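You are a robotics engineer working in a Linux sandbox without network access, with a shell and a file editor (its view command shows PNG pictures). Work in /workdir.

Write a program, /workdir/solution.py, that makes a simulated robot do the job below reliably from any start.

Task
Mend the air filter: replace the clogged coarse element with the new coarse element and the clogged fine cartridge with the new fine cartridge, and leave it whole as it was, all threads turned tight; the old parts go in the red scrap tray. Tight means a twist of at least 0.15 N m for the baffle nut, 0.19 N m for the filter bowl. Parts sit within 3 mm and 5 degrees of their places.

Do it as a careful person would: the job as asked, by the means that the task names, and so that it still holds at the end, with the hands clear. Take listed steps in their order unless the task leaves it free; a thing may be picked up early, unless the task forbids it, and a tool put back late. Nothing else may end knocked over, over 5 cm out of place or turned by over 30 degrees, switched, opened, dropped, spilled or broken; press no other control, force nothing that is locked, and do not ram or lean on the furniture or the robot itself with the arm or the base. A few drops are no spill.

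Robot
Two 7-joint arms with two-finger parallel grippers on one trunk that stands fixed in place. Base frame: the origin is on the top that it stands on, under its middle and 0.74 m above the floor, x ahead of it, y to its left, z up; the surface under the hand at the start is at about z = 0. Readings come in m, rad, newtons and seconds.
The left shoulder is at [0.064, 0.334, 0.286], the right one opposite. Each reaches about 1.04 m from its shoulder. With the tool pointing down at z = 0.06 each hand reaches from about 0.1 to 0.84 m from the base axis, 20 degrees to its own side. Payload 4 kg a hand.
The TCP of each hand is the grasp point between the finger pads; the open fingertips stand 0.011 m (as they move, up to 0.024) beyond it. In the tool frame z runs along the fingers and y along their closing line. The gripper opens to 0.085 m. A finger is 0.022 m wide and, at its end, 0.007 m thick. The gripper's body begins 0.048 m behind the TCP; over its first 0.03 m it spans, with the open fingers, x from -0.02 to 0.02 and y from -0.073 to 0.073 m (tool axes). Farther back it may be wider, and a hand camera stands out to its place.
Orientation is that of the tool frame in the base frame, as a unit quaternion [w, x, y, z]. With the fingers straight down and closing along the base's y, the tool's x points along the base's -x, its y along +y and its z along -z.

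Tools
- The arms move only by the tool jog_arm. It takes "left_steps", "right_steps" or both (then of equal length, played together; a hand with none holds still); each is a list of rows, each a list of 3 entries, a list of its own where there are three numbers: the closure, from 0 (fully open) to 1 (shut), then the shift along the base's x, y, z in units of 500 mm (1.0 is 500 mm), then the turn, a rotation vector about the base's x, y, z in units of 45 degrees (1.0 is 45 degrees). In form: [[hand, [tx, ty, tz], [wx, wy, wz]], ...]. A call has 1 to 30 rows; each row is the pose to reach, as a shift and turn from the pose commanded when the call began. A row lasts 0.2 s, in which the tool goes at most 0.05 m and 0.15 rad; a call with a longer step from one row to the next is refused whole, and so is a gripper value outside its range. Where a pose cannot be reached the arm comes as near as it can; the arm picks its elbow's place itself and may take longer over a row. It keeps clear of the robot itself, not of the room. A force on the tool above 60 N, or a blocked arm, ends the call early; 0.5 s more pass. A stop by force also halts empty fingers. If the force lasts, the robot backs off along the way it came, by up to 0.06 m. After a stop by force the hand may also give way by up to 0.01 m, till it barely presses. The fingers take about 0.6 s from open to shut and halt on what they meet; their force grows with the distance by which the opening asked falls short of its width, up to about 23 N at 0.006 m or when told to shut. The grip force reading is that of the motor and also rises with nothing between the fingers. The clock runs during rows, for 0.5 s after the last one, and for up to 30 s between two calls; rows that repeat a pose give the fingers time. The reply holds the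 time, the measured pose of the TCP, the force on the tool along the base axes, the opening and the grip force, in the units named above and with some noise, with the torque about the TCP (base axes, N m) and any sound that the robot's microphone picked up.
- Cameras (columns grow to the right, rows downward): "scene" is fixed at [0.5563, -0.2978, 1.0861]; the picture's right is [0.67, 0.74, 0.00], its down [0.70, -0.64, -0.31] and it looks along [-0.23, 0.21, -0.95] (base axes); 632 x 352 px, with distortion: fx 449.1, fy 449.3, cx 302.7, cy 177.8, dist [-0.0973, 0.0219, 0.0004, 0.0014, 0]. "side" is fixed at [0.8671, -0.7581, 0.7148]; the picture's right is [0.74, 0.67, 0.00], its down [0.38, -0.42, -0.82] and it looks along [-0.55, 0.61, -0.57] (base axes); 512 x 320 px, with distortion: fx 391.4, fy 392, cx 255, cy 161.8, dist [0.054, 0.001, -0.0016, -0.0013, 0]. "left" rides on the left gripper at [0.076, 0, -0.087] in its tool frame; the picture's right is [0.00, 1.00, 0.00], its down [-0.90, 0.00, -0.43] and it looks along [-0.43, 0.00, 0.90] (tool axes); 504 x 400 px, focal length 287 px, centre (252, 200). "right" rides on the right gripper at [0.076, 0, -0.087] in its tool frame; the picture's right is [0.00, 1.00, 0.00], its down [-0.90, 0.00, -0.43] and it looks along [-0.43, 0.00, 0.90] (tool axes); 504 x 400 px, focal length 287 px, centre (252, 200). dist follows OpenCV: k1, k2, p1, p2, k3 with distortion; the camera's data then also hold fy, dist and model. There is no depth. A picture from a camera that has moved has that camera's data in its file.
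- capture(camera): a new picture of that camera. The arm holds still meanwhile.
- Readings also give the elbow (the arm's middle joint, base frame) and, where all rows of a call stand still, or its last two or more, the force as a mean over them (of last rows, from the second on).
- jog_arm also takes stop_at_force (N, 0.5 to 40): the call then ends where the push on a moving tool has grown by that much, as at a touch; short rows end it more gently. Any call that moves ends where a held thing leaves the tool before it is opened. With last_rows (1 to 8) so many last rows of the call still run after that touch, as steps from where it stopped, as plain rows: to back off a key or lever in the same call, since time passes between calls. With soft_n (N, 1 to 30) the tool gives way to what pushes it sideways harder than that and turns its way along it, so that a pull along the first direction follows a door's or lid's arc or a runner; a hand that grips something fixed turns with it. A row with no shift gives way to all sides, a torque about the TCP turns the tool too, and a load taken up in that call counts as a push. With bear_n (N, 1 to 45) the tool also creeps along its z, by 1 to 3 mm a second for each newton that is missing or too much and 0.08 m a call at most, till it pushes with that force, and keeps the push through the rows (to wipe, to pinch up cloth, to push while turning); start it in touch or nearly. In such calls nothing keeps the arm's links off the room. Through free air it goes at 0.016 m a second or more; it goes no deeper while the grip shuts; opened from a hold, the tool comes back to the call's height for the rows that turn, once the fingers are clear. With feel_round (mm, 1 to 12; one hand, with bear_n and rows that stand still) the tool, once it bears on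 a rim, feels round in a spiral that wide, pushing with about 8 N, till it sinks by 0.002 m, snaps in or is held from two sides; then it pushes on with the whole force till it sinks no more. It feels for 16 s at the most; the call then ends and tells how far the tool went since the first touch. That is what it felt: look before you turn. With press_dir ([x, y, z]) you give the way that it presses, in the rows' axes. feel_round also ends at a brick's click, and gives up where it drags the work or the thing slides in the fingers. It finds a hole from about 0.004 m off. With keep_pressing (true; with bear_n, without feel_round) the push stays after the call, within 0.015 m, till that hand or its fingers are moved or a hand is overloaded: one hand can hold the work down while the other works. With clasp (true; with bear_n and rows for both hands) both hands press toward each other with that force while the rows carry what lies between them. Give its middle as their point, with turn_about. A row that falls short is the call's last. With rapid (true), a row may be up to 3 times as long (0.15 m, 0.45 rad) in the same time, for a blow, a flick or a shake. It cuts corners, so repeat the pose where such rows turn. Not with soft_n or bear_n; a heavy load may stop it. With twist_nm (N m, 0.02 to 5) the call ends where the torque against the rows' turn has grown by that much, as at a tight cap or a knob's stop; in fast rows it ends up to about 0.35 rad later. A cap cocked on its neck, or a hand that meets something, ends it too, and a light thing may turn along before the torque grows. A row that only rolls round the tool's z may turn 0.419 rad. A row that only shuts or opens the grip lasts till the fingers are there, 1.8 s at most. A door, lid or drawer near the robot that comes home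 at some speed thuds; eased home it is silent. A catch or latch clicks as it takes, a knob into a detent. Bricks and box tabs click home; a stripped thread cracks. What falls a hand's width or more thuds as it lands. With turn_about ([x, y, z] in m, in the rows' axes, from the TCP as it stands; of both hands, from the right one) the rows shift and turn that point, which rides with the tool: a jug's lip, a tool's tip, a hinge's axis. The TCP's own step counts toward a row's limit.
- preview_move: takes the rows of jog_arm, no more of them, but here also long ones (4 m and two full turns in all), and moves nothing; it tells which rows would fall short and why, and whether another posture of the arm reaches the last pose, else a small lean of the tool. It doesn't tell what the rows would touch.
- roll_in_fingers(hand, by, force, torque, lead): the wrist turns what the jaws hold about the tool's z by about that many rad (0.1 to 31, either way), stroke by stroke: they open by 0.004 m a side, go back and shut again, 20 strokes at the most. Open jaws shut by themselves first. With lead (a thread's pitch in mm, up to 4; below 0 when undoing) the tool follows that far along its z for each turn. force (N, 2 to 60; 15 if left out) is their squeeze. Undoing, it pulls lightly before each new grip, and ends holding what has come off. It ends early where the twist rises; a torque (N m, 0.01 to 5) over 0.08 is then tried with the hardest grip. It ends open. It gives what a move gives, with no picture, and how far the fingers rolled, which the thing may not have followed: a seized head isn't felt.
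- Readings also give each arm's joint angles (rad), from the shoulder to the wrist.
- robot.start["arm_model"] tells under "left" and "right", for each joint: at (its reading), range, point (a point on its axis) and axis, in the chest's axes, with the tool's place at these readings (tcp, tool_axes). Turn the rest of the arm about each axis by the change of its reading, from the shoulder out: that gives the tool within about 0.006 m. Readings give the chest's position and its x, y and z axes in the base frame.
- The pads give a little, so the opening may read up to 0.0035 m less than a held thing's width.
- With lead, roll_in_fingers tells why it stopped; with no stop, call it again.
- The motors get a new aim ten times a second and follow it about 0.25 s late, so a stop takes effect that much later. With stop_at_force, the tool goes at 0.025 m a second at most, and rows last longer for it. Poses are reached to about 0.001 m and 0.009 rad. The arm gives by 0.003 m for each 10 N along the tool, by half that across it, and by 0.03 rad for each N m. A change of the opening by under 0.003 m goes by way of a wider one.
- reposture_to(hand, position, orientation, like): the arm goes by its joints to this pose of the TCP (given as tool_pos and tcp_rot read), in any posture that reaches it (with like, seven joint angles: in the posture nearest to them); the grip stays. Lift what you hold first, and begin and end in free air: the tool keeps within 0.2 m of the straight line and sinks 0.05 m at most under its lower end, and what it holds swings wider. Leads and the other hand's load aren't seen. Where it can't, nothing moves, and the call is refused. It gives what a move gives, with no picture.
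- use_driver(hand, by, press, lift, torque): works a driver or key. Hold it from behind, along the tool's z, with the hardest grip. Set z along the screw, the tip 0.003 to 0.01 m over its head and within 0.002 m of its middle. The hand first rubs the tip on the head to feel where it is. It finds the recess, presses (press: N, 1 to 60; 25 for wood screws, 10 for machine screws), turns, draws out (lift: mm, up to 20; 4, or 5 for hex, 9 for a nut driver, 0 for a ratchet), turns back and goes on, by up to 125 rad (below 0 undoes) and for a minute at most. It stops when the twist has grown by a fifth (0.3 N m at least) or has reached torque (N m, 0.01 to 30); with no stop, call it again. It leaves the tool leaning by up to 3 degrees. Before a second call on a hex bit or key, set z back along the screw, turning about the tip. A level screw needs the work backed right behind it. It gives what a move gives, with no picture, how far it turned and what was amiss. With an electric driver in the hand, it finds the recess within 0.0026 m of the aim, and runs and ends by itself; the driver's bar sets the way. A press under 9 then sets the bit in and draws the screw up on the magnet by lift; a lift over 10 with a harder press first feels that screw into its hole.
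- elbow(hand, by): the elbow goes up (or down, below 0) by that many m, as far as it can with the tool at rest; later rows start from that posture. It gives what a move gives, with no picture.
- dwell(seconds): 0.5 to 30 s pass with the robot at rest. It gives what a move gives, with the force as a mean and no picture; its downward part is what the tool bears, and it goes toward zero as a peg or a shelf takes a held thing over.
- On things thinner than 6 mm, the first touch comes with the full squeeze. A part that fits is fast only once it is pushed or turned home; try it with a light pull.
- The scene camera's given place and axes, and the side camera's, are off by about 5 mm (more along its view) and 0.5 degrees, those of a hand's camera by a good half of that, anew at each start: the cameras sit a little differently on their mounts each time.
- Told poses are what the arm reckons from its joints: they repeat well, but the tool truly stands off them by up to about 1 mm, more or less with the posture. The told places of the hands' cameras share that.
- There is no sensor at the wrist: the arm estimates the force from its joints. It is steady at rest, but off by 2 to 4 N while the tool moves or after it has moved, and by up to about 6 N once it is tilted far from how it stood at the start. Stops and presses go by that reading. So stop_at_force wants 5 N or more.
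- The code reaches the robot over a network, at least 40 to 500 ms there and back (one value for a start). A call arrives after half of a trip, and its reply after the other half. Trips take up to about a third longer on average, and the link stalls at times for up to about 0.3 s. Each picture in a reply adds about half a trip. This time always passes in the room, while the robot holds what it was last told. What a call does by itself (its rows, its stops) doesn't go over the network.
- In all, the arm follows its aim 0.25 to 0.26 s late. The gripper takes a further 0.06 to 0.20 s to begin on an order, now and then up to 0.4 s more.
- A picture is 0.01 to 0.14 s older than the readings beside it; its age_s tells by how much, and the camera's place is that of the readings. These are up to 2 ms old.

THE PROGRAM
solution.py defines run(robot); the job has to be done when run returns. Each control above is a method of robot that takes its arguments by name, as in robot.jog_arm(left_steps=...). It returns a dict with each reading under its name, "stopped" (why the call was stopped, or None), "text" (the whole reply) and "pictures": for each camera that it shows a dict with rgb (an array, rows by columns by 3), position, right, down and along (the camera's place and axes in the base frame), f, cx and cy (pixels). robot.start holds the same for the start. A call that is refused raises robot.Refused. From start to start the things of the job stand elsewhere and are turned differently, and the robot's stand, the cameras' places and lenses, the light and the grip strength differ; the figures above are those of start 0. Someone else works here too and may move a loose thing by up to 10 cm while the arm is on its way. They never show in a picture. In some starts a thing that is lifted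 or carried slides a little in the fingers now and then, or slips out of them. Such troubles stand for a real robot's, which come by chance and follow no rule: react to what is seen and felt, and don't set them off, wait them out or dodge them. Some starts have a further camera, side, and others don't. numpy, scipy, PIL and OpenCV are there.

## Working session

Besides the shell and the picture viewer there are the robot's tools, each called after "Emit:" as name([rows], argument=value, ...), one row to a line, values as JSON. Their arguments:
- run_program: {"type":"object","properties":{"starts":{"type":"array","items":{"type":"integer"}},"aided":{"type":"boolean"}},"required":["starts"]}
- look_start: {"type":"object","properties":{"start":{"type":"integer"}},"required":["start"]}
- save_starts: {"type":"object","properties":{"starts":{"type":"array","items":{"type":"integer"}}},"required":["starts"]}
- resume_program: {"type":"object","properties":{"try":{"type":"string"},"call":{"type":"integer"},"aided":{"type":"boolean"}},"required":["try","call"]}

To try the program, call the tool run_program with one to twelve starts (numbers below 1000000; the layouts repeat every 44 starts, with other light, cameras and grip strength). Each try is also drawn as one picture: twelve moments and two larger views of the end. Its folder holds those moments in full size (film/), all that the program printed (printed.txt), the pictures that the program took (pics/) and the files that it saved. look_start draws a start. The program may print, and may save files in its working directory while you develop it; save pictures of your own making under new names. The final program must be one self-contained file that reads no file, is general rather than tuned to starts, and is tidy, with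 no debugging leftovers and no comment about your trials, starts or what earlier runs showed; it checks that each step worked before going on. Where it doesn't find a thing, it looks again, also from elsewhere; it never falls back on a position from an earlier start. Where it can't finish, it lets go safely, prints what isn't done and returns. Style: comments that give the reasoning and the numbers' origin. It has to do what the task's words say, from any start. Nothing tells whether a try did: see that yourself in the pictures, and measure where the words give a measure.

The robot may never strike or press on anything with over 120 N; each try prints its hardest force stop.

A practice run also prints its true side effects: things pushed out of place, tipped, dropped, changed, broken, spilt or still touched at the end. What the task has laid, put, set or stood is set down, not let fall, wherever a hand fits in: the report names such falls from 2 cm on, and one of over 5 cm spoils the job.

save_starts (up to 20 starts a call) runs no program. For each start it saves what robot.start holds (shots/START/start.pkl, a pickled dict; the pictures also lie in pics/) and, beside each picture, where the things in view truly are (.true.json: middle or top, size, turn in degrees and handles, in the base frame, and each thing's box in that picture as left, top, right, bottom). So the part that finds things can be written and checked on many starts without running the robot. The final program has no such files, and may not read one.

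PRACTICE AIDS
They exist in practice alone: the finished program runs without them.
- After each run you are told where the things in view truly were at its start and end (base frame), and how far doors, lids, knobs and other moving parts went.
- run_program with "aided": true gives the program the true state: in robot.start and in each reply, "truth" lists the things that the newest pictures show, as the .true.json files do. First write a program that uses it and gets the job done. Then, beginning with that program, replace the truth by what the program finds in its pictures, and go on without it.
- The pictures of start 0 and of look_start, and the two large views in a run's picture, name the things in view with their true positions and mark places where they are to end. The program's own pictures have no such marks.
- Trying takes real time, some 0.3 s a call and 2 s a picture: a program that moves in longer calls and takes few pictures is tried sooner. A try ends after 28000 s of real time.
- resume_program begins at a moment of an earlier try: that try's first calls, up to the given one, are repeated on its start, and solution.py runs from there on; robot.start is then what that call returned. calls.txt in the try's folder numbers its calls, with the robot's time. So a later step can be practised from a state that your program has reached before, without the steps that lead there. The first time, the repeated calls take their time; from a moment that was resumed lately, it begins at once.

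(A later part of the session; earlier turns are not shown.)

View /workdir/v/m0.png

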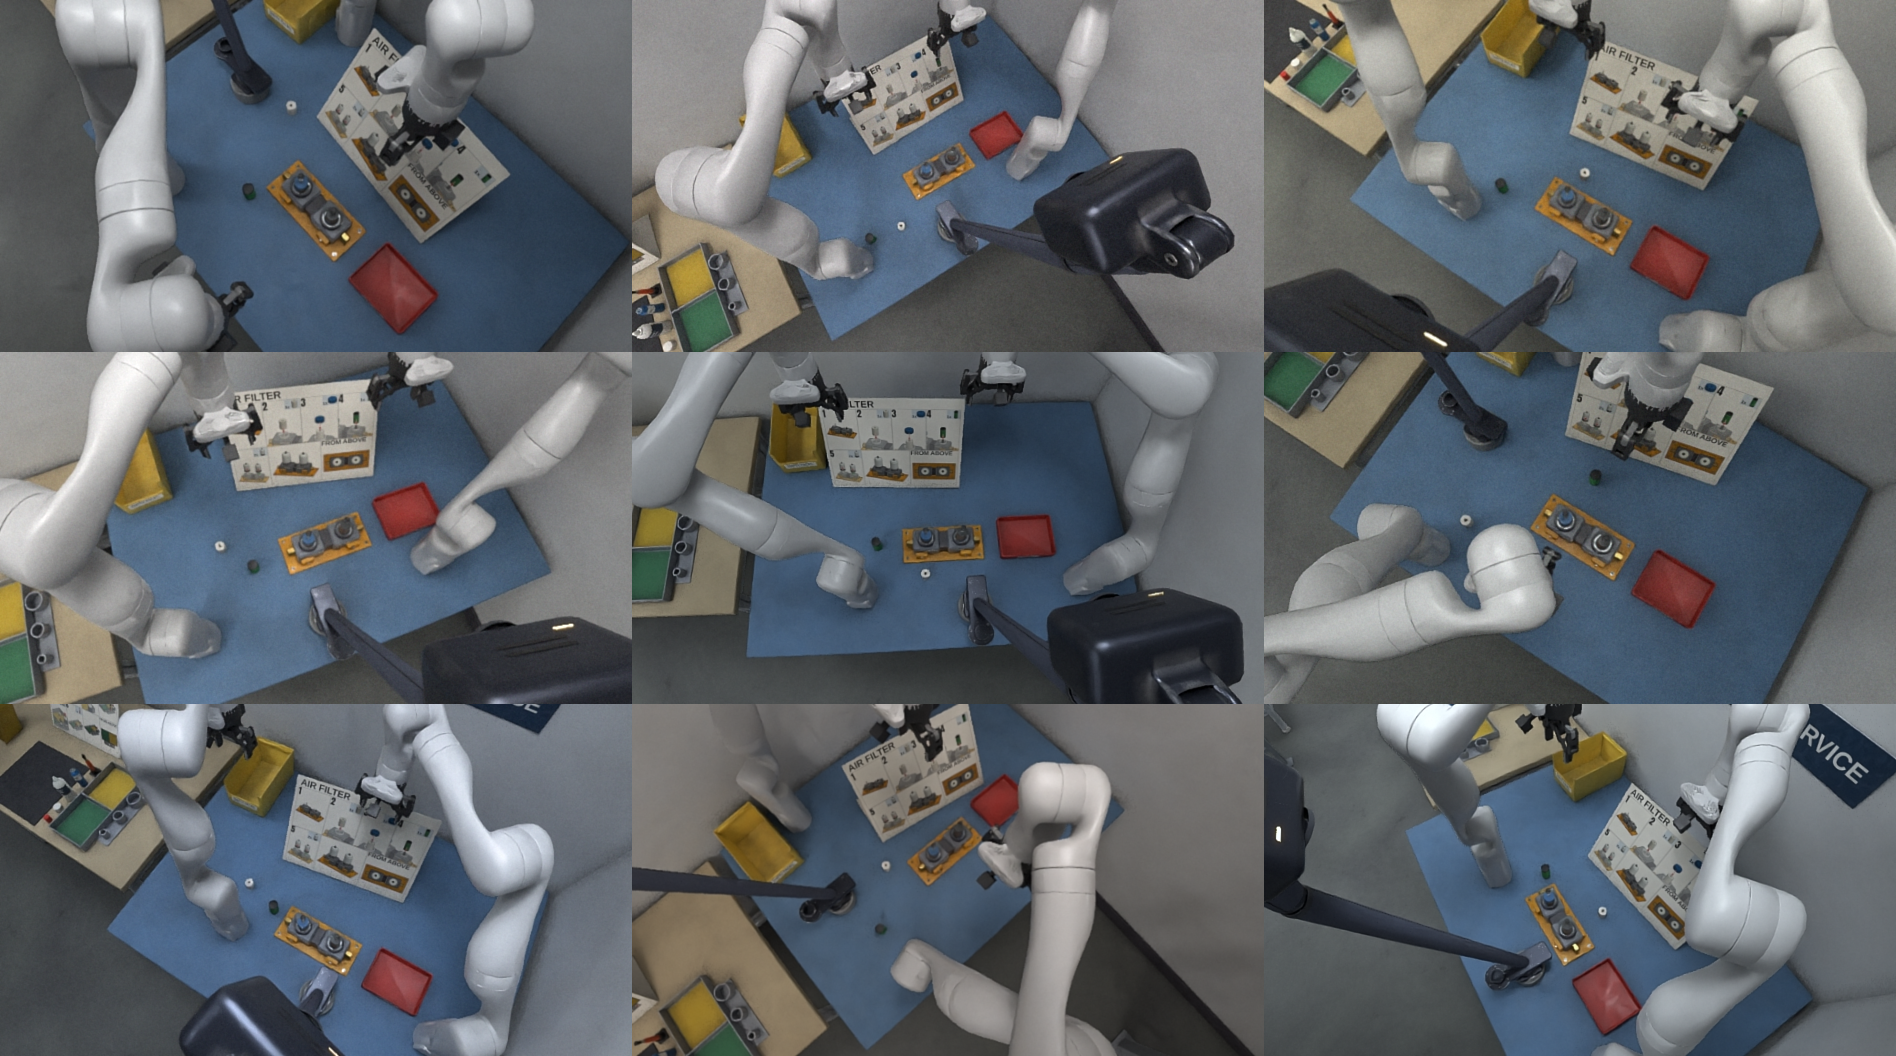

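```bash
cd /workdir; cat > lay.py <<'E'
import json,pickle,numpy as np,glob
for i in range(48):
    s=pickle.load(open(f'shots/{i}/start.pkl','rb'))
    th={}
    for f in glob.glob(f'shots/{i}/pics/*.true.json'):
        for t in json.load(open(f))['things']:
            if 'centre' in t: th[t['name']]=t
            elif 'top' in t and t['name'] not in th: th[t['name']]=dict(t,centre=t['top'])
    def g(n): 
        t=th.get(n); return '(%6.3f %6.3f)'%tuple(t['centre'][:2]) if t else '      --       '
    print('%2d'%i,len(s['pictures']),'C',g('clogged coarse element'),'F',g('clogged fine cartridge'),'nc',g('new coarse element'),'nf',g('new fine cartridge'),'tray',g('red scrap tray'),'leaf',g('filter leaflet'),th.get('filter leaflet',{}).get('yaw'), [k for k in th if k not in ('clogged coarse element','clogged fine cartridge','new coarse element','new fine cartridge','red scrap tray','filter leaflet','baffle nut','filter bowl')], th.get('new fine cartridge',{}).get('tilt'),th.get('new coarse element',{}).get('tilt'))
E
python3 lay.py
```

```text
 0 4 C ( 0.318 -0.100) F ( 0.422 -0.100) nc ( 0.127  0.036) nf ( 0.232 -0.195) tray ( 0.630 -0.095) leaf ( 0.405  0.147) -6.0 [] 0 0
 1 4 C ( 0.200 -0.018) F ( 0.200 -0.122) nc ( 0.090  0.148) nf ( 0.107  0.258) tray ( 0.205 -0.330) leaf ( 0.488 -0.097) -87.0 [] 0 0
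 2 4 C ( 0.200  0.082) F ( 0.200 -0.022) nc ( 0.300  0.085) nf ( 0.148  0.262) tray ( 0.205 -0.230) leaf ( 0.512 -0.007) -83.0 [] 0 0
 3 4 C ( 0.200 -0.018) F ( 0.200 -0.122) nc ( 0.284  0.215) nf ( 0.196  0.144) tray ( 0.205 -0.330) leaf ( 0.489 -0.104) -103.0 [] 0 0
 4 4 C ( 0.200  0.132) F ( 0.200  0.028) nc ( 0.103  0.139) nf ( 0.203  0.284) tray ( 0.205 -0.180) leaf ( 0.500  0.216) -94.0 ['parts bin'] 0 0
 5 4 C ( 0.318 -0.100) F ( 0.422 -0.100) nc ( 0.100 -0.225) nf ( 0.318  0.043) tray ( 0.630 -0.095) leaf ( 0.370  0.248) 13.0 [] 0 0
 6 4 C ( 0.150  0.132) F ( 0.150  0.028) nc ( 0.196  0.358) nf ( 0.166  0.246) tray ( 0.155 -0.180) leaf ( 0.456  0.124) -82.0 ['parts bin'] 0 0
 7 4 C ( 0.318 -0.100) F ( 0.422 -0.100) nc ( 0.184 -0.017) nf ( 0.040 -0.166) tray ( 0.630 -0.095) leaf ( 0.452  0.125) -9.0 [] 0 0
 8 4 C ( 0.150  0.132) F ( 0.150  0.028) nc ( 0.281  0.034) nf ( 0.198  0.247) tray ( 0.155 -0.180) leaf ( 0.478  0.042) -82.0 [] 0 0
 9 4 C ( 0.318 -0.100) F ( 0.422 -0.100) nc ( 0.213  0.015) nf ( 0.268 -0.226) tray ( 0.630 -0.095) leaf ( 0.489  0.127) -2.0 [] 0 0
10 4 C ( 0.200  0.082) F ( 0.200 -0.022) nc ( 0.105  0.089) nf ( 0.003  0.146) tray ( 0.205 -0.230) leaf ( 0.490 -0.062) -102.0 [] 0 0
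11 4 C ( 0.318 -0.100) F ( 0.422 -0.100) nc ( 0.497 -0.240) nf ( 0.111 -0.045) tray ( 0.630 -0.095) leaf ( 0.442  0.173) 16.0 [] 0 0
12 4 C ( 0.318 -0.100) F ( 0.422 -0.100) nc ( 0.064 -0.225) nf ( 0.144  0.057) tray ( 0.630 -0.095) leaf ( 0.450  0.112) -8.0 [] 0 0
13 4 C ( 0.200  0.082) F ( 0.200 -0.022) nc ( 0.151  0.211) nf ( 0.296  0.027) tray ( 0.205 -0.230) leaf ( 0.481 -0.050) -78.0 [] 0 0
14 4 C ( 0.318 -0.100) F ( 0.422 -0.100) nc ( 0.153  0.011) nf ( 0.116 -0.094) tray ( 0.630 -0.095) leaf ( 0.471  0.151) 14.0 [] 0 0
15 4 C ( 0.200  0.132) F ( 0.200  0.028) nc ( 0.229  0.331) nf ( 0.097  0.096) tray ( 0.205 -0.180) leaf ( 0.499  0.182) -86.0 ['parts bin'] 0 0
16 4 C ( 0.150 -0.232) F ( 0.150 -0.128) nc ( 0.259 -0.229) nf ( 0.262 -0.388) tray ( 0.145  0.080) leaf       --        None [] 0 0
17 4 C ( 0.318 -0.100) F ( 0.422 -0.100) nc ( 0.310 -0.228) nf ( 0.160 -0.065) tray ( 0.630 -0.095) leaf ( 0.466  0.179) 0.0 [] 0 0
18 4 C ( 0.200 -0.118) F ( 0.200 -0.222) nc ( 0.378 -0.150) nf ( 0.104  0.184) tray ( 0.205 -0.430) leaf ( 0.524 -0.088) -95.0 [] 0 0
19 4 C ( 0.200 -0.118) F ( 0.200 -0.222) nc ( 0.102 -0.230) nf ( 0.158  0.182) tray ( 0.205 -0.430) leaf ( 0.476 -0.159) -103.0 [] 0 0
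20 4 C ( 0.318 -0.100) F ( 0.422 -0.100) nc ( 0.120 -0.072) nf ( 0.346 -0.211) tray ( 0.630 -0.095) leaf ( 0.321  0.125) 0.0 [] 0 0
21 4 C ( 0.318 -0.100) F ( 0.422 -0.100) nc ( 0.208 -0.152) nf ( 0.183  0.094) tray ( 0.630 -0.095) leaf ( 0.443  0.083) 0.0 [] 0 0
22 4 C ( 0.318 -0.100) F ( 0.422 -0.100) nc ( 0.118 -0.240) nf ( 0.306 -0.238) tray ( 0.630 -0.095) leaf ( 0.402  0.186) 8.0 [] 0 0
23 4 C ( 0.318 -0.100) F ( 0.422 -0.100) nc ( 0.066 -0.214) nf ( 0.200 -0.052) tray ( 0.630 -0.095) leaf ( 0.333  0.121) 7.0 [] 0 0
24 4 C ( 0.200  0.082) F ( 0.200 -0.022) nc ( 0.183  0.238) nf ( 0.054  0.128) tray ( 0.205 -0.230) leaf ( 0.455  0.067) -69.0 ['parts bin'] 0 0
25 4 C ( 0.318 -0.100) F ( 0.422 -0.100) nc ( 0.109 -0.049) nf ( 0.206 -0.148) tray ( 0.630 -0.095) leaf ( 0.288  0.114) -6.0 [] 0 0
26 4 C ( 0.318 -0.100) F ( 0.422 -0.100) nc ( 0.188  0.097) nf ( 0.239 -0.186) tray ( 0.630 -0.095) leaf ( 0.456  0.152) 3.0 [] 0 0
27 4 C ( 0.200  0.082) F ( 0.200 -0.022) nc ( 0.216  0.218) nf ( 0.303  0.265) tray ( 0.205 -0.230) leaf ( 0.474 -0.009) -70.0 [] 0 0
28 4 C ( 0.200  0.082) F ( 0.200 -0.022) nc ( 0.233  0.299) nf ( 0.354  0.140) tray ( 0.205 -0.230) leaf ( 0.530 -0.011) -93.0 [] 0 0
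29 4 C ( 0.318 -0.100) F ( 0.422 -0.100) nc ( 0.148  0.101) nf ( 0.048 -0.216) tray ( 0.630 -0.095) leaf ( 0.421  0.185) 8.0 [] 0 0
30 4 C ( 0.200 -0.018) F ( 0.200 -0.122) nc ( 0.174  0.150) nf ( 0.119 -0.062) tray ( 0.205 -0.330) leaf ( 0.539 -0.014) -103.0 [] 0 0
31 4 C ( 0.318 -0.100) F ( 0.422 -0.100) nc ( 0.482 -0.021) nf ( 0.045 -0.167) tray ( 0.630 -0.095) leaf ( 0.427  0.154) 4.0 [] 0 0
32 4 C ( 0.200 -0.118) F ( 0.200 -0.222) nc ( 0.160  0.034) nf ( 0.304 -0.192) tray ( 0.205 -0.430) leaf ( 0.516 -0.168) -111.0 [] 0 0
33 4 C ( 0.318 -0.100) F ( 0.422 -0.100) nc ( 0.152 -0.295) nf ( 0.251 -0.201) tray ( 0.630 -0.095) leaf ( 0.333  0.124) -9.0 [] 0 0
34 4 C ( 0.318 -0.100) F ( 0.422 -0.100) nc ( 0.484 -0.198) nf ( 0.410  0.038) tray ( 0.630 -0.095) leaf ( 0.372  0.241) 15.0 [] 0 0
35 4 C ( 0.318 -0.100) F ( 0.422 -0.100) nc ( 0.104 -0.239) nf ( 0.205 -0.066) tray ( 0.630 -0.095) leaf ( 0.388  0.120) -3.0 [] 0 0
36 4 C ( 0.318 -0.100) F ( 0.422 -0.100) nc ( 0.174 -0.084) nf ( 0.204 -0.149) tray ( 0.630 -0.095) leaf ( 0.387  0.177) -21.0 [] 0 0
37 4 C ( 0.200  0.082) F ( 0.200 -0.022) nc ( 0.152  0.294) nf ( 0.216  0.272) tray ( 0.205 -0.230) leaf ( 0.505  0.040) -98.0 [] 0 0
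38 4 C ( 0.318 -0.100) F ( 0.422 -0.100) nc ( 0.313 -0.230) nf ( 0.302 -0.004) tray ( 0.630 -0.095) leaf ( 0.412  0.196) -15.0 [] 0 0
39 4 C ( 0.200  0.082) F ( 0.200 -0.022) nc ( 0.350  0.180) nf ( 0.043  0.245) tray ( 0.205 -0.230) leaf ( 0.537 -0.040) -104.0 ['parts bin'] 0 0
40 4 C       --        F ( 0.200 -0.022) nc ( 0.200  0.283) nf ( 0.270  0.276) tray ( 0.205 -0.230) leaf ( 0.474  0.154) -77.0 ['parts bin'] 0 0
41 4 C ( 0.200 -0.118) F ( 0.200 -0.222) nc ( 0.025 -0.125) nf ( 0.288  0.183) tray ( 0.205 -0.430) leaf ( 0.537 -0.079) -82.0 [] 0 0
42 4 C ( 0.200  0.082) F ( 0.200 -0.022) nc ( 0.244  0.192) nf ( 0.294  0.028) tray ( 0.205 -0.230) leaf ( 0.492  0.043) -92.0 [] 0 0
43 4 C ( 0.200 -0.018) F ( 0.200 -0.122) nc ( 0.056 -0.123) nf ( 0.287  0.229) tray ( 0.205 -0.330) leaf ( 0.492 -0.110) -83.0 [] 0 0
44 4 C ( 0.318 -0.100) F ( 0.422 -0.100) nc ( 0.127  0.036) nf ( 0.232 -0.195) tray ( 0.630 -0.095) leaf ( 0.405  0.147) -6.0 [] 0 0
45 4 C ( 0.200 -0.018) F ( 0.200 -0.122) nc ( 0.090  0.148) nf ( 0.107  0.258) tray ( 0.205 -0.330) leaf ( 0.488 -0.097) -87.0 [] 0 0
46 4 C ( 0.200  0.082) F ( 0.200 -0.022) nc ( 0.300  0.085) nf ( 0.148  0.262) tray ( 0.205 -0.230) leaf ( 0.512 -0.007) -83.0 [] 0 0
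47 4 C ( 0.200 -0.018) F ( 0.200 -0.122) nc ( 0.284  0.215) nf ( 0.196  0.144) tray ( 0.205 -0.330) leaf ( 0.489 -0.104) -103.0 ['parts bin'] 0 0
```

```bash
cd /workdir; cat > lib0.py <<'E'
import numpy as np, cv2
from scipy.spatial.transform import Rotation as Rot
def q2R(q): return Rot.from_quat([q[1],q[2],q[3],q[0]]).as_matrix()
def R2q(R):
    q=Rot.from_matrix(R).as_quat(); return [float(q[3]),float(q[0]),float(q[1]),float(q[2])]
DOWN=np.diag([-1.,1,-1])
def Rz(a): return Rot.from_rotvec([0,0,a]).as_matrix()
def Ry(a): return Rot.from_rotvec([0,a,0]).as_matrix()
def Rx(a): return Rot.from_rotvec([a,0,0]).as_matrix()
class Arm:
    def __init__(s,robot,hand):
        s.r=robot; s.h=hand; s.last=robot.start; s.c=0.
    def pos(s): return np.array(s.last[s.h+'_tool_pos'])
    def R(s): return q2R(s.last[s.h+'_tcp_rot'])
    def go(s,p=None,R=None,c=None,step=0.045,**kw):
        if c is not None: s.c=c
        p=s.pos() if p is None else np.array(p,float); R=s.R() if R is None else R
        while True:
            d=p-s.pos(); w=Rot.from_matrix(R@s.R().T).as_rotvec()
            n=int(max(1,np.ceil(np.linalg.norm(d)/step),np.ceil(np.linalg.norm(w)/0.14)))
            m=min(n,30)
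            rows=[[s.c,list(d*(k+1)/n/0.5),list(w*(k+1)/n/(np.pi/4))] for k in range(m)]
            s.last=s.r.jog_arm(**{s.h+'_steps':rows},**kw)
            if s.last['stopped']: print('STOP',s.last['stopped']); break
            if m==n: break
        return s.last
    def look(s,cam,target,yaw=0.):
        # camera at cam looking at target
        a=np.array(target,float)-cam; a/=np.linalg.norm(a)
        right=Rz(yaw)@np.array([0,1.,0]); right-=a*(right@a); right/=np.linalg.norm(right)
        down=np.cross(a,right)
        C=np.array([[0,1,0],[-.903,0,-.43],[-.43,0,.903]]).T
        R=np.array([right,down,a]).T@C.T
        R=Rot.from_matrix(R).as_matrix()
        return s.go(np.array(cam)-R@np.array([.076,0,-.087]),R)
E
cat lib0.py > solution.py; cat >> solution.py <<'E'
def run(robot):
    L=Arm(robot,'left'); R=Arm(robot,'right')
    R.go([0.3,-0.5,0.36])
    for y in (0.03,-0.1,-0.22):
        r=L.look(np.array([0.33,y,0.30]),[0.50,y,0.18]); 
        print(r['text']); print(list(r['pictures']))
        r=L.look(np.array([0.29,y,0.25]),[0.45,y,0.08]); 
    L.go([0.25,-0.05,0.33],DOWN)
    for y in (-0.018,-0.122):
        r=L.go([0.2,y,0.22],DOWN)
        r=L.go([0.25,y,0.20],DOWN)
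    r=robot.capture(camera='left'); print(r['text'],list(r['pictures']))
    L.go([0.25,0.1,0.25],DOWN)
    L.go([0.14,0.148,0.1],DOWN)
    L.go([0.14,0.148,0.2],DOWN)
E
```

```text
(no output)
```

Emit:
run_program(starts=[1], aided=true)

```text
start 1: the program ran to its end; ended at 30 s after 16 calls; force stops 0; side effects: none; picture: runs/004_start1/film.png
truly, at the start (base frame, m): new coarse element middle [0.09, 0.148, 0.017], turned -34.0 degrees; new fine cartridge middle [0.107, 0.258, 0.028], turned 112.0 degrees; baffle nut middle [0.2, -0.018, 0.102], turned -90.0 degrees; filter bowl middle [0.2, -0.018, 0.109], turned -90.0 degrees; filter bowl middle [0.2, -0.122, 0.109], turned -90.0 degrees; clogged coarse element middle [0.2, -0.018, 0.079], turned -90.0 degrees; clogged fine cartridge middle [0.2, -0.122, 0.09], turned -90.0 degrees; red scrap tray top [0.205, -0.33, 0.004], turned -90.0 degrees; filter leaflet middle [0.488, -0.097, 0.133], turned -87.0 degrees; red scrap tray middle [0.205, -0.33, 0.018], turned -90.0 degrees
truly, at the end (base frame, m): new coarse element middle [0.09, 0.148, 0.017], turned -34.0 degrees; new fine cartridge middle [0.107, 0.258, 0.028], turned 112.0 degrees; baffle nut middle [0.2, -0.018, 0.102], turned -90.0 degrees; filter bowl middle [0.2, -0.018, 0.109], turned -90.0 degrees; filter bowl middle [0.2, -0.122, 0.109], turned -90.0 degrees; clogged coarse element middle [0.2, -0.018, 0.079], turned -90.0 degrees; clogged fine cartridge middle [0.2, -0.122, 0.09], turned -90.0 degrees; red scrap tray top [0.205, -0.33, 0.004], turned -90.0 degrees; red scrap tray middle [0.205, -0.33, 0.018], turned -90.0 degrees; filter leaflet middle [0.488, -0.097, 0.133], turned -87.0 degrees
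t: 4.9
left_tool_pos: [0.4387, 0.0298, 0.2614]
left_tcp_rot: [0.252, 0.0, 0.968, -0.001]
left_contact_force: [0.1, -2.1, -1.2]
left_wrist_torque: [0.14, -0.24, -0.06]
left_opening: 0.0852
left_gripper_force: 0.1
left_joint angles: [0.778, 0.265, -0.176, 1.847, 0.637, 0.822, 1.808]
left_elbow: [0.1418, 0.257, 0.6921]
right_tool_pos: [0.3004, -0.5, 0.3608]
right_tcp_rot: [0.001, 0.001, 1.0, 0.0]
right_contact_force: [-1.6, 1.1, 0.9]
right_wrist_torque: [-0.28, -0.22, -0.12]
right_opening: 0.0852
right_gripper_force: 0.0
right_joint angles: [-1.649, 0.784, -2.087, 1.705, 0.688, 1.822, 2.747]
right_elbow: [0.0221, -0.6211, 0.5877]
left joints allow a turn about the tool's z of: [1.396, -6.283]
chest position: [-0.0001, -0.0001, 0.2856]
chest axes: [[1.0, 0.0, 0.0], [0.0, 1.0, 0.0], [0.0, 0.0, 1.0]]
[]
t: 7.9
left_tool_pos: [0.4389, -0.1011, 0.2618]
left_tcp_rot: [0.247, -0.001, 0.969, 0.003]
left_contact_force: [-1.0, -1.2, -1.1]
left_wrist_torque: [0.12, -0.34, -0.04]
left_opening: 0.0852
left_gripper_force: 0.1
left_joint angles: [0.948, 0.51, -0.206, 1.466, 0.646, 1.042, 1.724]
left_elbow: [0.184, 0.1671, 0.6541]
right_tool_pos: [0.3004, -0.5, 0.3608]
right_tcp_rot: [0.001, 0.001, 1.0, 0.0]
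right_contact_force: [-0.7, 1.2, 0.4]
right_wrist_torque: [-0.36, -0.21, -0.16]
right_opening: 0.0852
right_gripper_force: 0.1
right_joint angles: [-1.649, 0.784, -2.087, 1.705, 0.688, 1.822, 2.747]
right_elbow: [0.0221, -0.6211, 0.5877]
left joints allow a turn about the tool's z of: [1.571, -6.109]
chest position: [-0.0001, -0.0001, 0.2856]
chest axes: [[1.0, 0.0, 0.0], [0.0, 1.0, 0.0], [0.0, 0.0, 1.0]]
[]
t: 11.2
left_tool_pos: [0.4385, -0.22, 0.2608]
left_tcp_rot: [0.249, 0.0, 0.969, 0.0]
left_contact_force: [0.7, -1.6, -2.2]
left_wrist_torque: [-0.03, -0.08, 0.17]
left_opening: 0.0852
left_gripper_force: 0.0
left_joint angles: [1.091, 0.763, -0.187, 1.007, 0.634, 1.251, 1.761]
left_elbow: [0.199, 0.075, 0.591]
right_tool_pos: [0.3004, -0.5001, 0.3608]
right_tcp_rot: [0.001, 0.001, 1.0, 0.0]
right_contact_force: [-0.1, -0.8, 0.4]
right_wrist_torque: [-0.12, -0.1, -0.08]
right_opening: 0.0852
right_gripper_force: 0.0
right_joint angles: [-1.649, 0.784, -2.087, 1.705, 0.688, 1.822, 2.747]
right_elbow: [0.0221, -0.6211, 0.5877]
left joints allow a turn about the tool's z of: [1.396, -5.585]
chest position: [-0.0001, -0.0001, 0.2856]
chest axes: [[1.0, 0.0, 0.0], [0.0, 1.0, 0.0], [0.0, 0.0, 1.0]]
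[]
taken ['left']
```

```bash
cd /workdir; cat lib0.py > solution.py; cat >> solution.py <<'E'
def run(robot):
    L=Arm(robot,'left'); R=Arm(robot,'right')
    cap=lambda: robot.capture(camera='left')
    R.go([0.3,-0.5,0.36])
    for y in (0.03,-0.1,-0.22):
        r=L.look(np.array([0.33,y,0.30]),[0.50,y,0.18]); cap()
        r=L.look(np.array([0.29,y,0.25]),[0.45,y,0.08]); cap()
    L.go([0.25,-0.05,0.33],DOWN); cap()
    for y in (-0.018,-0.122):
        r=L.go([0.2,y,0.19],DOWN); cap()
        r=L.go([0.27,y,0.19],DOWN); cap()
    L.go([0.3,0.1,0.25],DOWN)
    L.look(np.array([0.2,0.15,0.2]),[0.2,-0.018,0.1],-np.pi/2); r=cap()
    print(list(r), r.get('truth'))
E
```

```text
(no output)
```

Emit:
run_program(starts=[1], aided=true)

```text
start 1: the program ran to its end; ended at 37 s after 26 calls; force stops 0; side effects: none; picture: runs/005_start1/film.png
truly, at the start (base frame, m): new coarse element middle [0.09, 0.148, 0.017], turned -34.0 degrees; new fine cartridge middle [0.107, 0.258, 0.028], turned 112.0 degrees; baffle nut middle [0.2, -0.018, 0.102], turned -90.0 degrees; filter bowl middle [0.2, -0.018, 0.109], turned -90.0 degrees; filter bowl middle [0.2, -0.122, 0.109], turned -90.0 degrees; clogged coarse element middle [0.2, -0.018, 0.079], turned -90.0 degrees; clogged fine cartridge middle [0.2, -0.122, 0.09], turned -90.0 degrees; red scrap tray top [0.205, -0.33, 0.004], turned -90.0 degrees; filter leaflet middle [0.488, -0.097, 0.133], turned -87.0 degrees; red scrap tray middle [0.205, -0.33, 0.018], turned -90.0 degrees
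truly, at the end (base frame, m): new coarse element middle [0.09, 0.148, 0.017], turned -34.0 degrees; new fine cartridge middle [0.107, 0.258, 0.028], turned 112.0 degrees; baffle nut middle [0.2, -0.018, 0.102], turned -90.0 degrees; filter bowl middle [0.2, -0.018, 0.109], turned -90.0 degrees; filter bowl middle [0.2, -0.122, 0.109], turned -90.0 degrees; clogged coarse element middle [0.2, -0.018, 0.079], turned -90.0 degrees; clogged fine cartridge middle [0.2, -0.122, 0.09], turned -90.0 degrees; red scrap tray top [0.205, -0.33, 0.004], turned -90.0 degrees; filter leaflet middle [0.488, -0.097, 0.133], turned -87.0 degrees; red scrap tray middle [0.205, -0.33, 0.018], turned -90.0 degrees
['stopped', 'text', 'taken', 'truth', 'pictures'] [{'name': 'new coarse element', 'centre': [0.09, 0.148, 0.017], 'size': [0.026, 0.026, 0.034], 'yaw': -34.0, 'tilt': 0, 'foot_top_z': [0.0, 0.034]}, {'name': 'new fine cartridge', 'centre': [0.107, 0.258, 0.028], 'size': [0.028, 0.028, 0.055], 'yaw': 112.0, 'tilt': 0, 'foot_top_z': [0.0, 0.055]}, {'name': 'baffle nut', 'centre': [0.2, -0.018, 0.102], 'size': [0.031, 0.031, 0.013], 'yaw': -90.0, 'tilt': 0, 'foot_top_z': [0.096, 0.109]}, {'name': 'filter bowl', 'centre': [0.2, -0.018, 0.109], 'size': [0.052, 0.051, 0.094], 'yaw': -90.0, 'tilt': 0, 'foot_top_z': [0.062, 0.156]}, {'name': 'filter bowl', 'centre': [0.2, -0.122, 0.109], 'size': [0.052, 0.051, 0.094], 'yaw': -90.0, 'tilt': 0, 'foot_top_z': [0.062, 0.156]}, {'name': 'clogged coarse element', 'centre': [0.2, -0.018, 0.079], 'size': [0.026, 0.026, 0.034], 'yaw': -90.0, 'tilt': 0, 'foot_top_z': [0.062, 0.096]}, {'name': 'clogged fine cartridge', 'centre': [0.2, -0.122, 0.09], 'size': [0.028, 0.028, 0.055], 'yaw': -90.0, 'tilt': 0, 'foot_top_z': [0.062, 0.117]}, {'name':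 'red scrap tray', 'top': [0.205, -0.33, 0.004], 'size': [0.16, 0.12], 'yaw': -90.0}, {'name': 'filter leaflet', 'centre': [0.488, -0.097, 0.133], 'size': [0.42, 0.193, 0.265], 'yaw': -87.0, 'tilt': 0, 'foot_top_z': [0.0, 0.265]}, {'name': 'red scrap tray', 'centre': [0.205, -0.33, 0.018], 'size': [0.17, 0.13, 0.035], 'yaw': -90.0, 'tilt': 0, 'foot_top_z': [0.0, 0.035]}]
```

```bash
cd /workdir; ls runs/005_start1 runs/005_start1/pics runs/005_start1/film; cat > mos.py <<'E'
import cv2,sys,numpy as np
# usage: mos.py out cols scale files...
out,cols,sc=sys.argv[1],int(sys.argv[2]),float(sys.argv[3])
ims=[]
for f in sys.argv[4:]:
    im=cv2.resize(cv2.imread(f),None,fx=sc,fy=sc,interpolation=cv2.INTER_CUBIC if sc>1 else cv2.INTER_AREA)
    cv2.putText(im,f.replace('runs/','').replace('/pics',''),(3,12),0,0.4,(0,255,255),1)
    ims.append(im)
h=max(i.shape[0] for i in ims); w=max(i.shape[1] for i in ims)
rows=(len(ims)+cols-1)//cols
M=np.zeros((rows*h,cols*w,3),np.uint8)
for k,i in enumerate(ims): M[k//cols*h:k//cols*h+i.shape[0],k%cols*w:k%cols*w+i.shape[1]]=i
cv2.imwrite(out,M)
E
f=($(ls runs/005_start1/pics/*left.png)); python3 mos.py v/a.png 3 1.3 ${f[1]} ${f[3]} ${f[5]} ${f[2]} ${f[4]} ${f[6]}; python3 mos.py v/b.png 3 1.3 ${f[@]:7}
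```

```text
runs/005_start1:
calls.txt
film
film.png
pics
printed.txt
solution.py

runs/005_start1/film:
00_0s.png
01_5s.png
02_5s.png
03_11s.png
04_19s.png
05_19s.png
06_26s.png
07_26s.png
08_31s.png
09_37s.png
10_37s.png
11_37s.png

runs/005_start1/pics:
000_left.json
000_left.png
000_right.json
000_right.png
000_scene.json
000_scene.png
000_side.json
000_side.png
003_left.json
003_left.png
006_left.json
006_left.png
008_left.json
008_left.png
011_left.json
011_left.png
013_left.json
013_left.png
015_left.json
015_left.png
018_left.json
018_left.png
020_left.json
020_left.png
022_left.json
022_left.png
025_left.json
025_left.png
027_left.json
027_left.png
032_left.json
032_left.png
```

View /workdir/v/a.png

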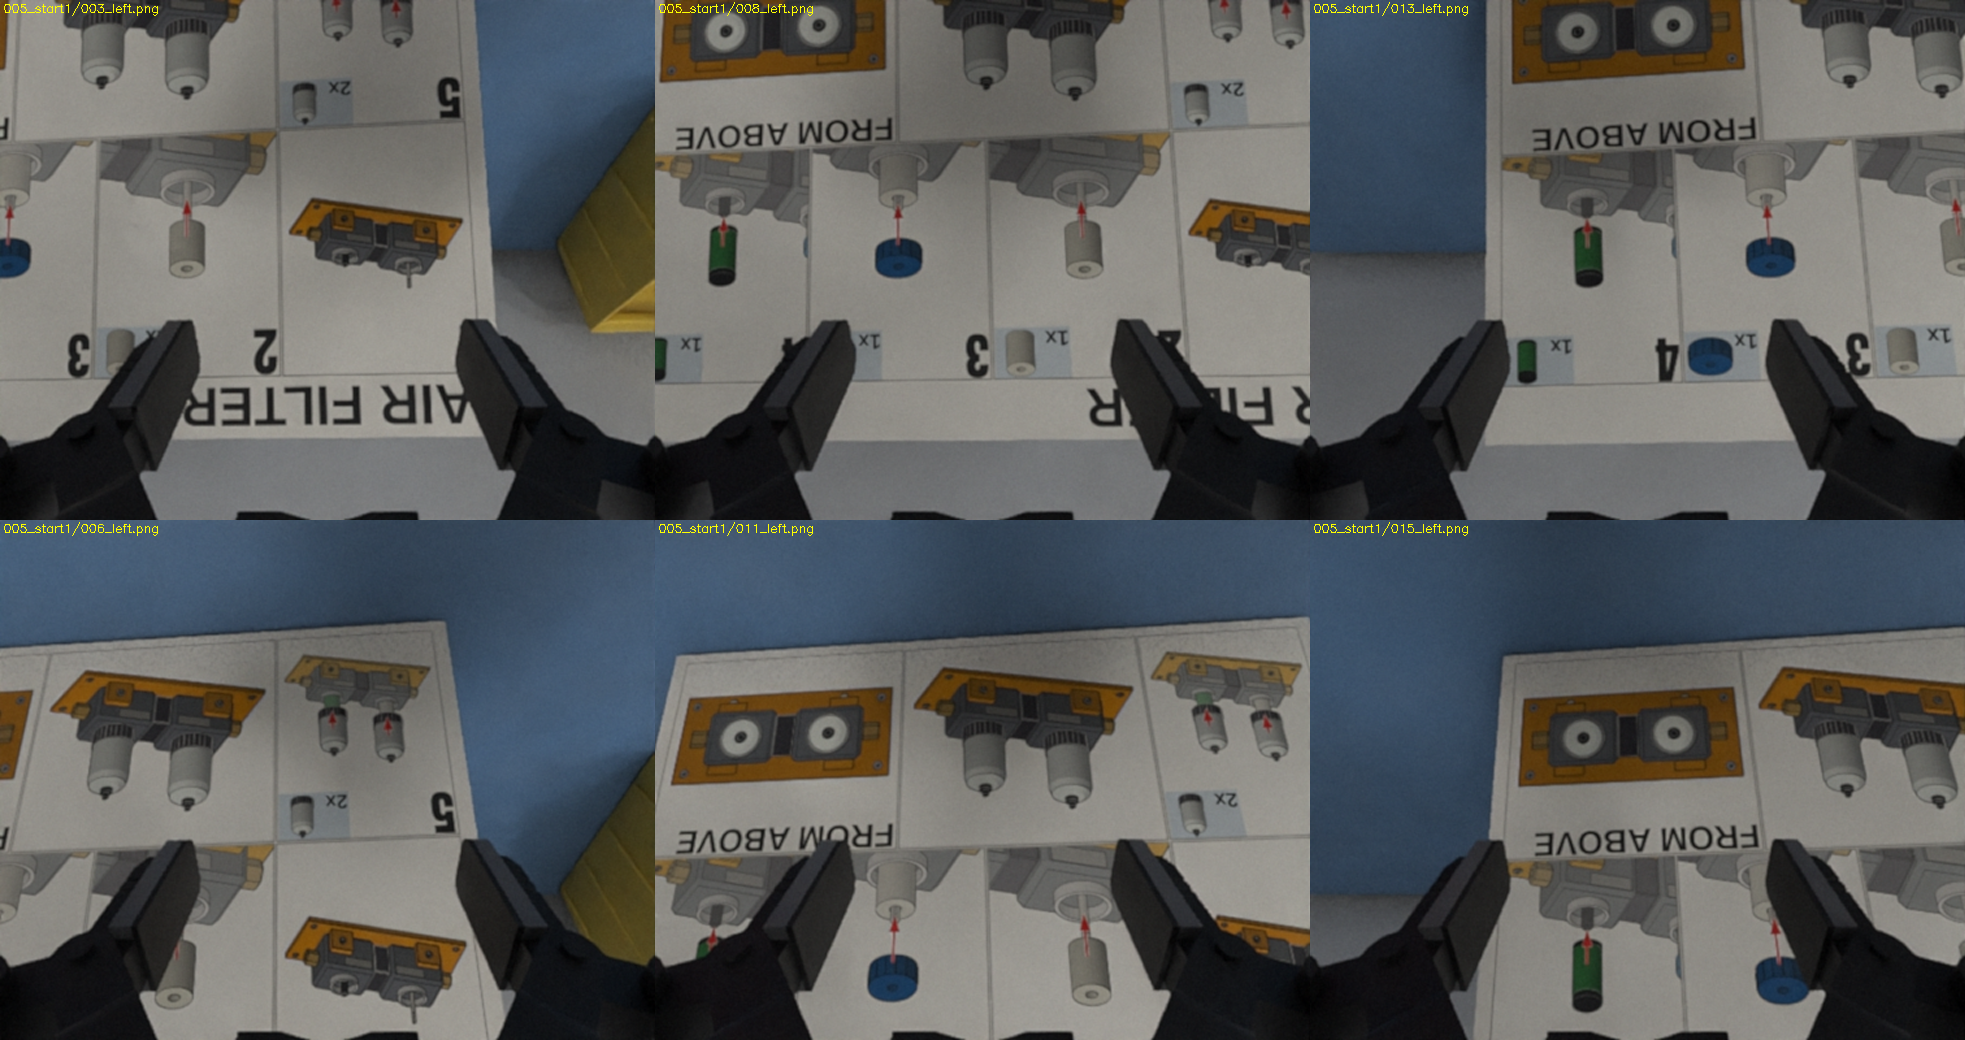

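View /workdir/v/b.png

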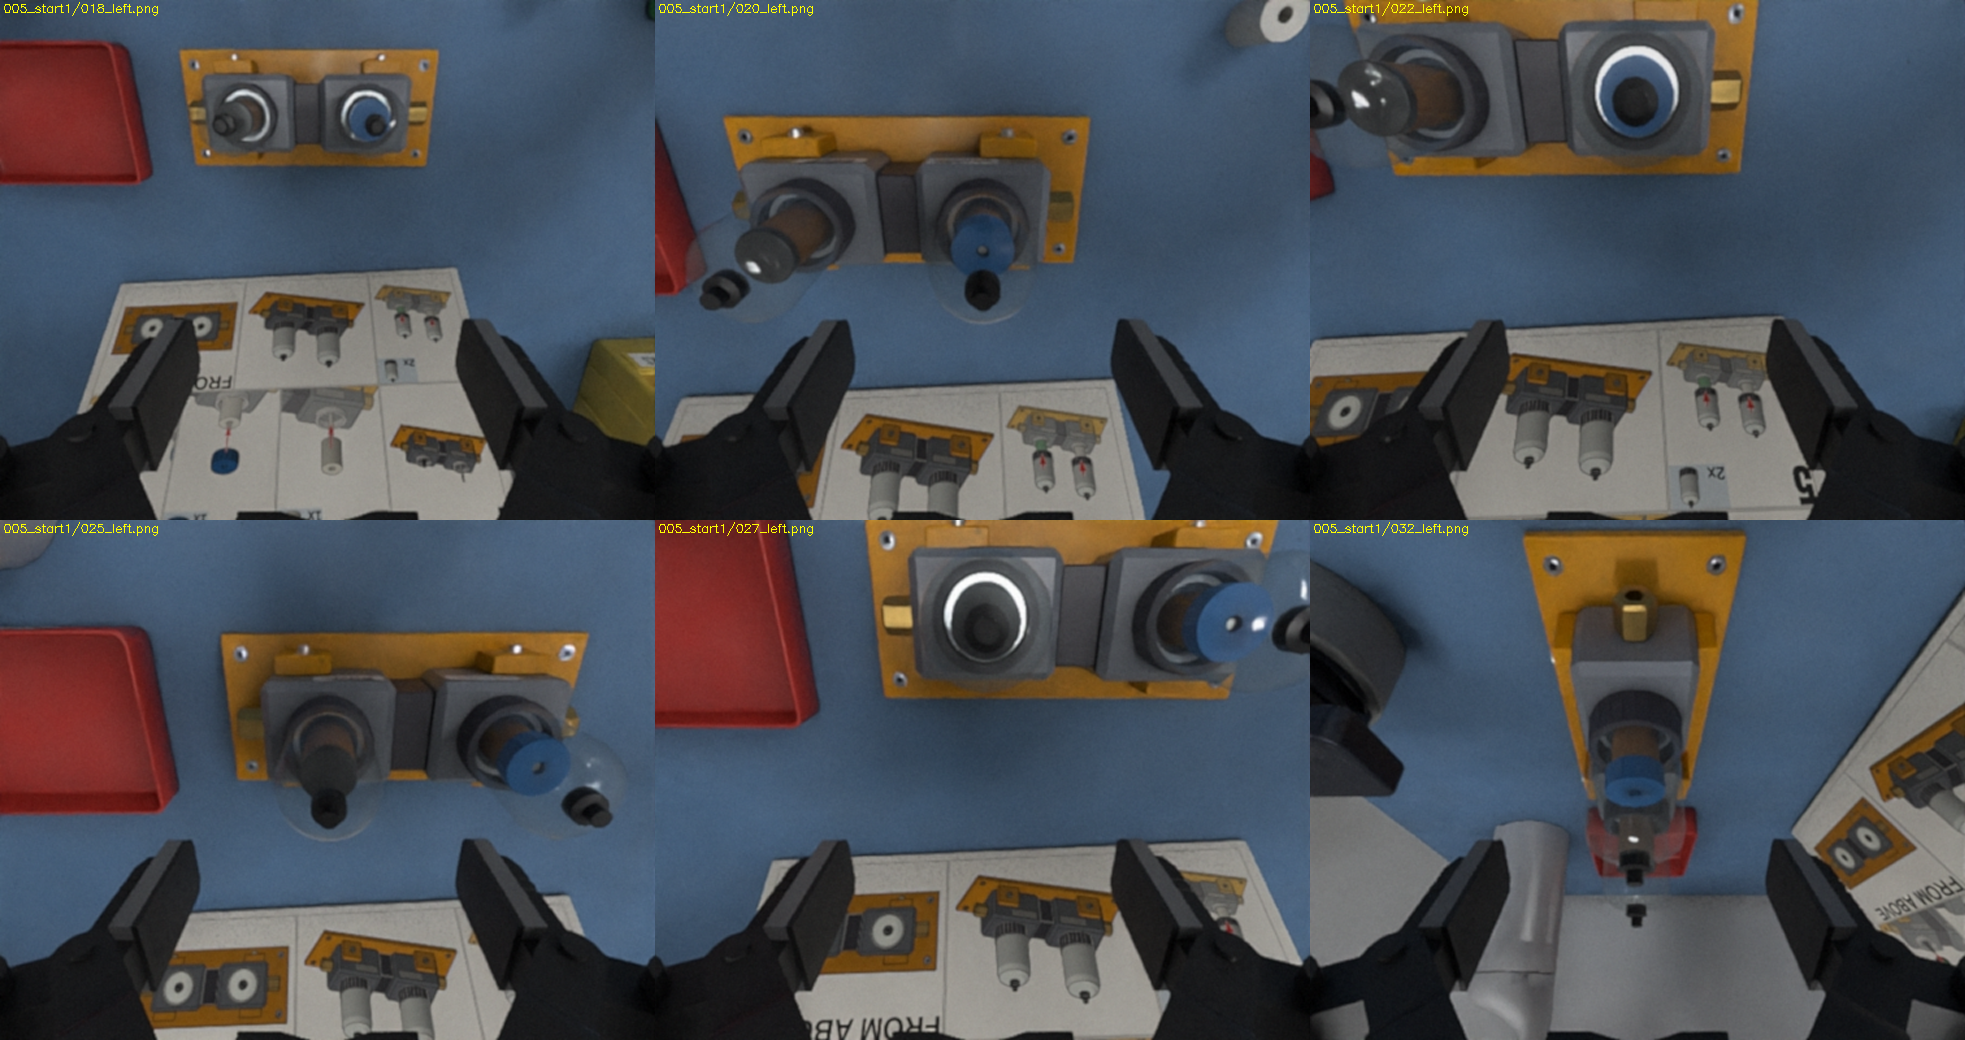

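```bash
cd /workdir; python3 -c "
import cv2,numpy as np
d='runs/005_start1/pics/'
a=cv2.imread(d+'008_left.png')[90:300,0:504][::-1,::-1]
b=cv2.imread(d+'011_left.png')[90:250,0:504][::-1,::-1]
cv2.imwrite('v/a.png',cv2.resize(np.vstack([a,b]),None,fx=3.5,fy=3.5,interpolation=cv2.INTER_CUBIC))
a=cv2.imread(d+'020_left.png')[80:280,0:350]
b=cv2.imread(d+'025_left.png')[70:270,150:500]
c=cv2.imread(d+'032_left.png')[:400,180:330]
m=np.hstack([np.vstack([a,b]),c])
m=np.clip((m/255.)**0.7*270,0,255).astype(np.uint8)
cv2.imwrite('v/b.png',cv2.resize(m,None,fx=3.2,fy=3.2,interpolation=cv2.INTER_CUBIC))
"
```

```text
(no output)
```

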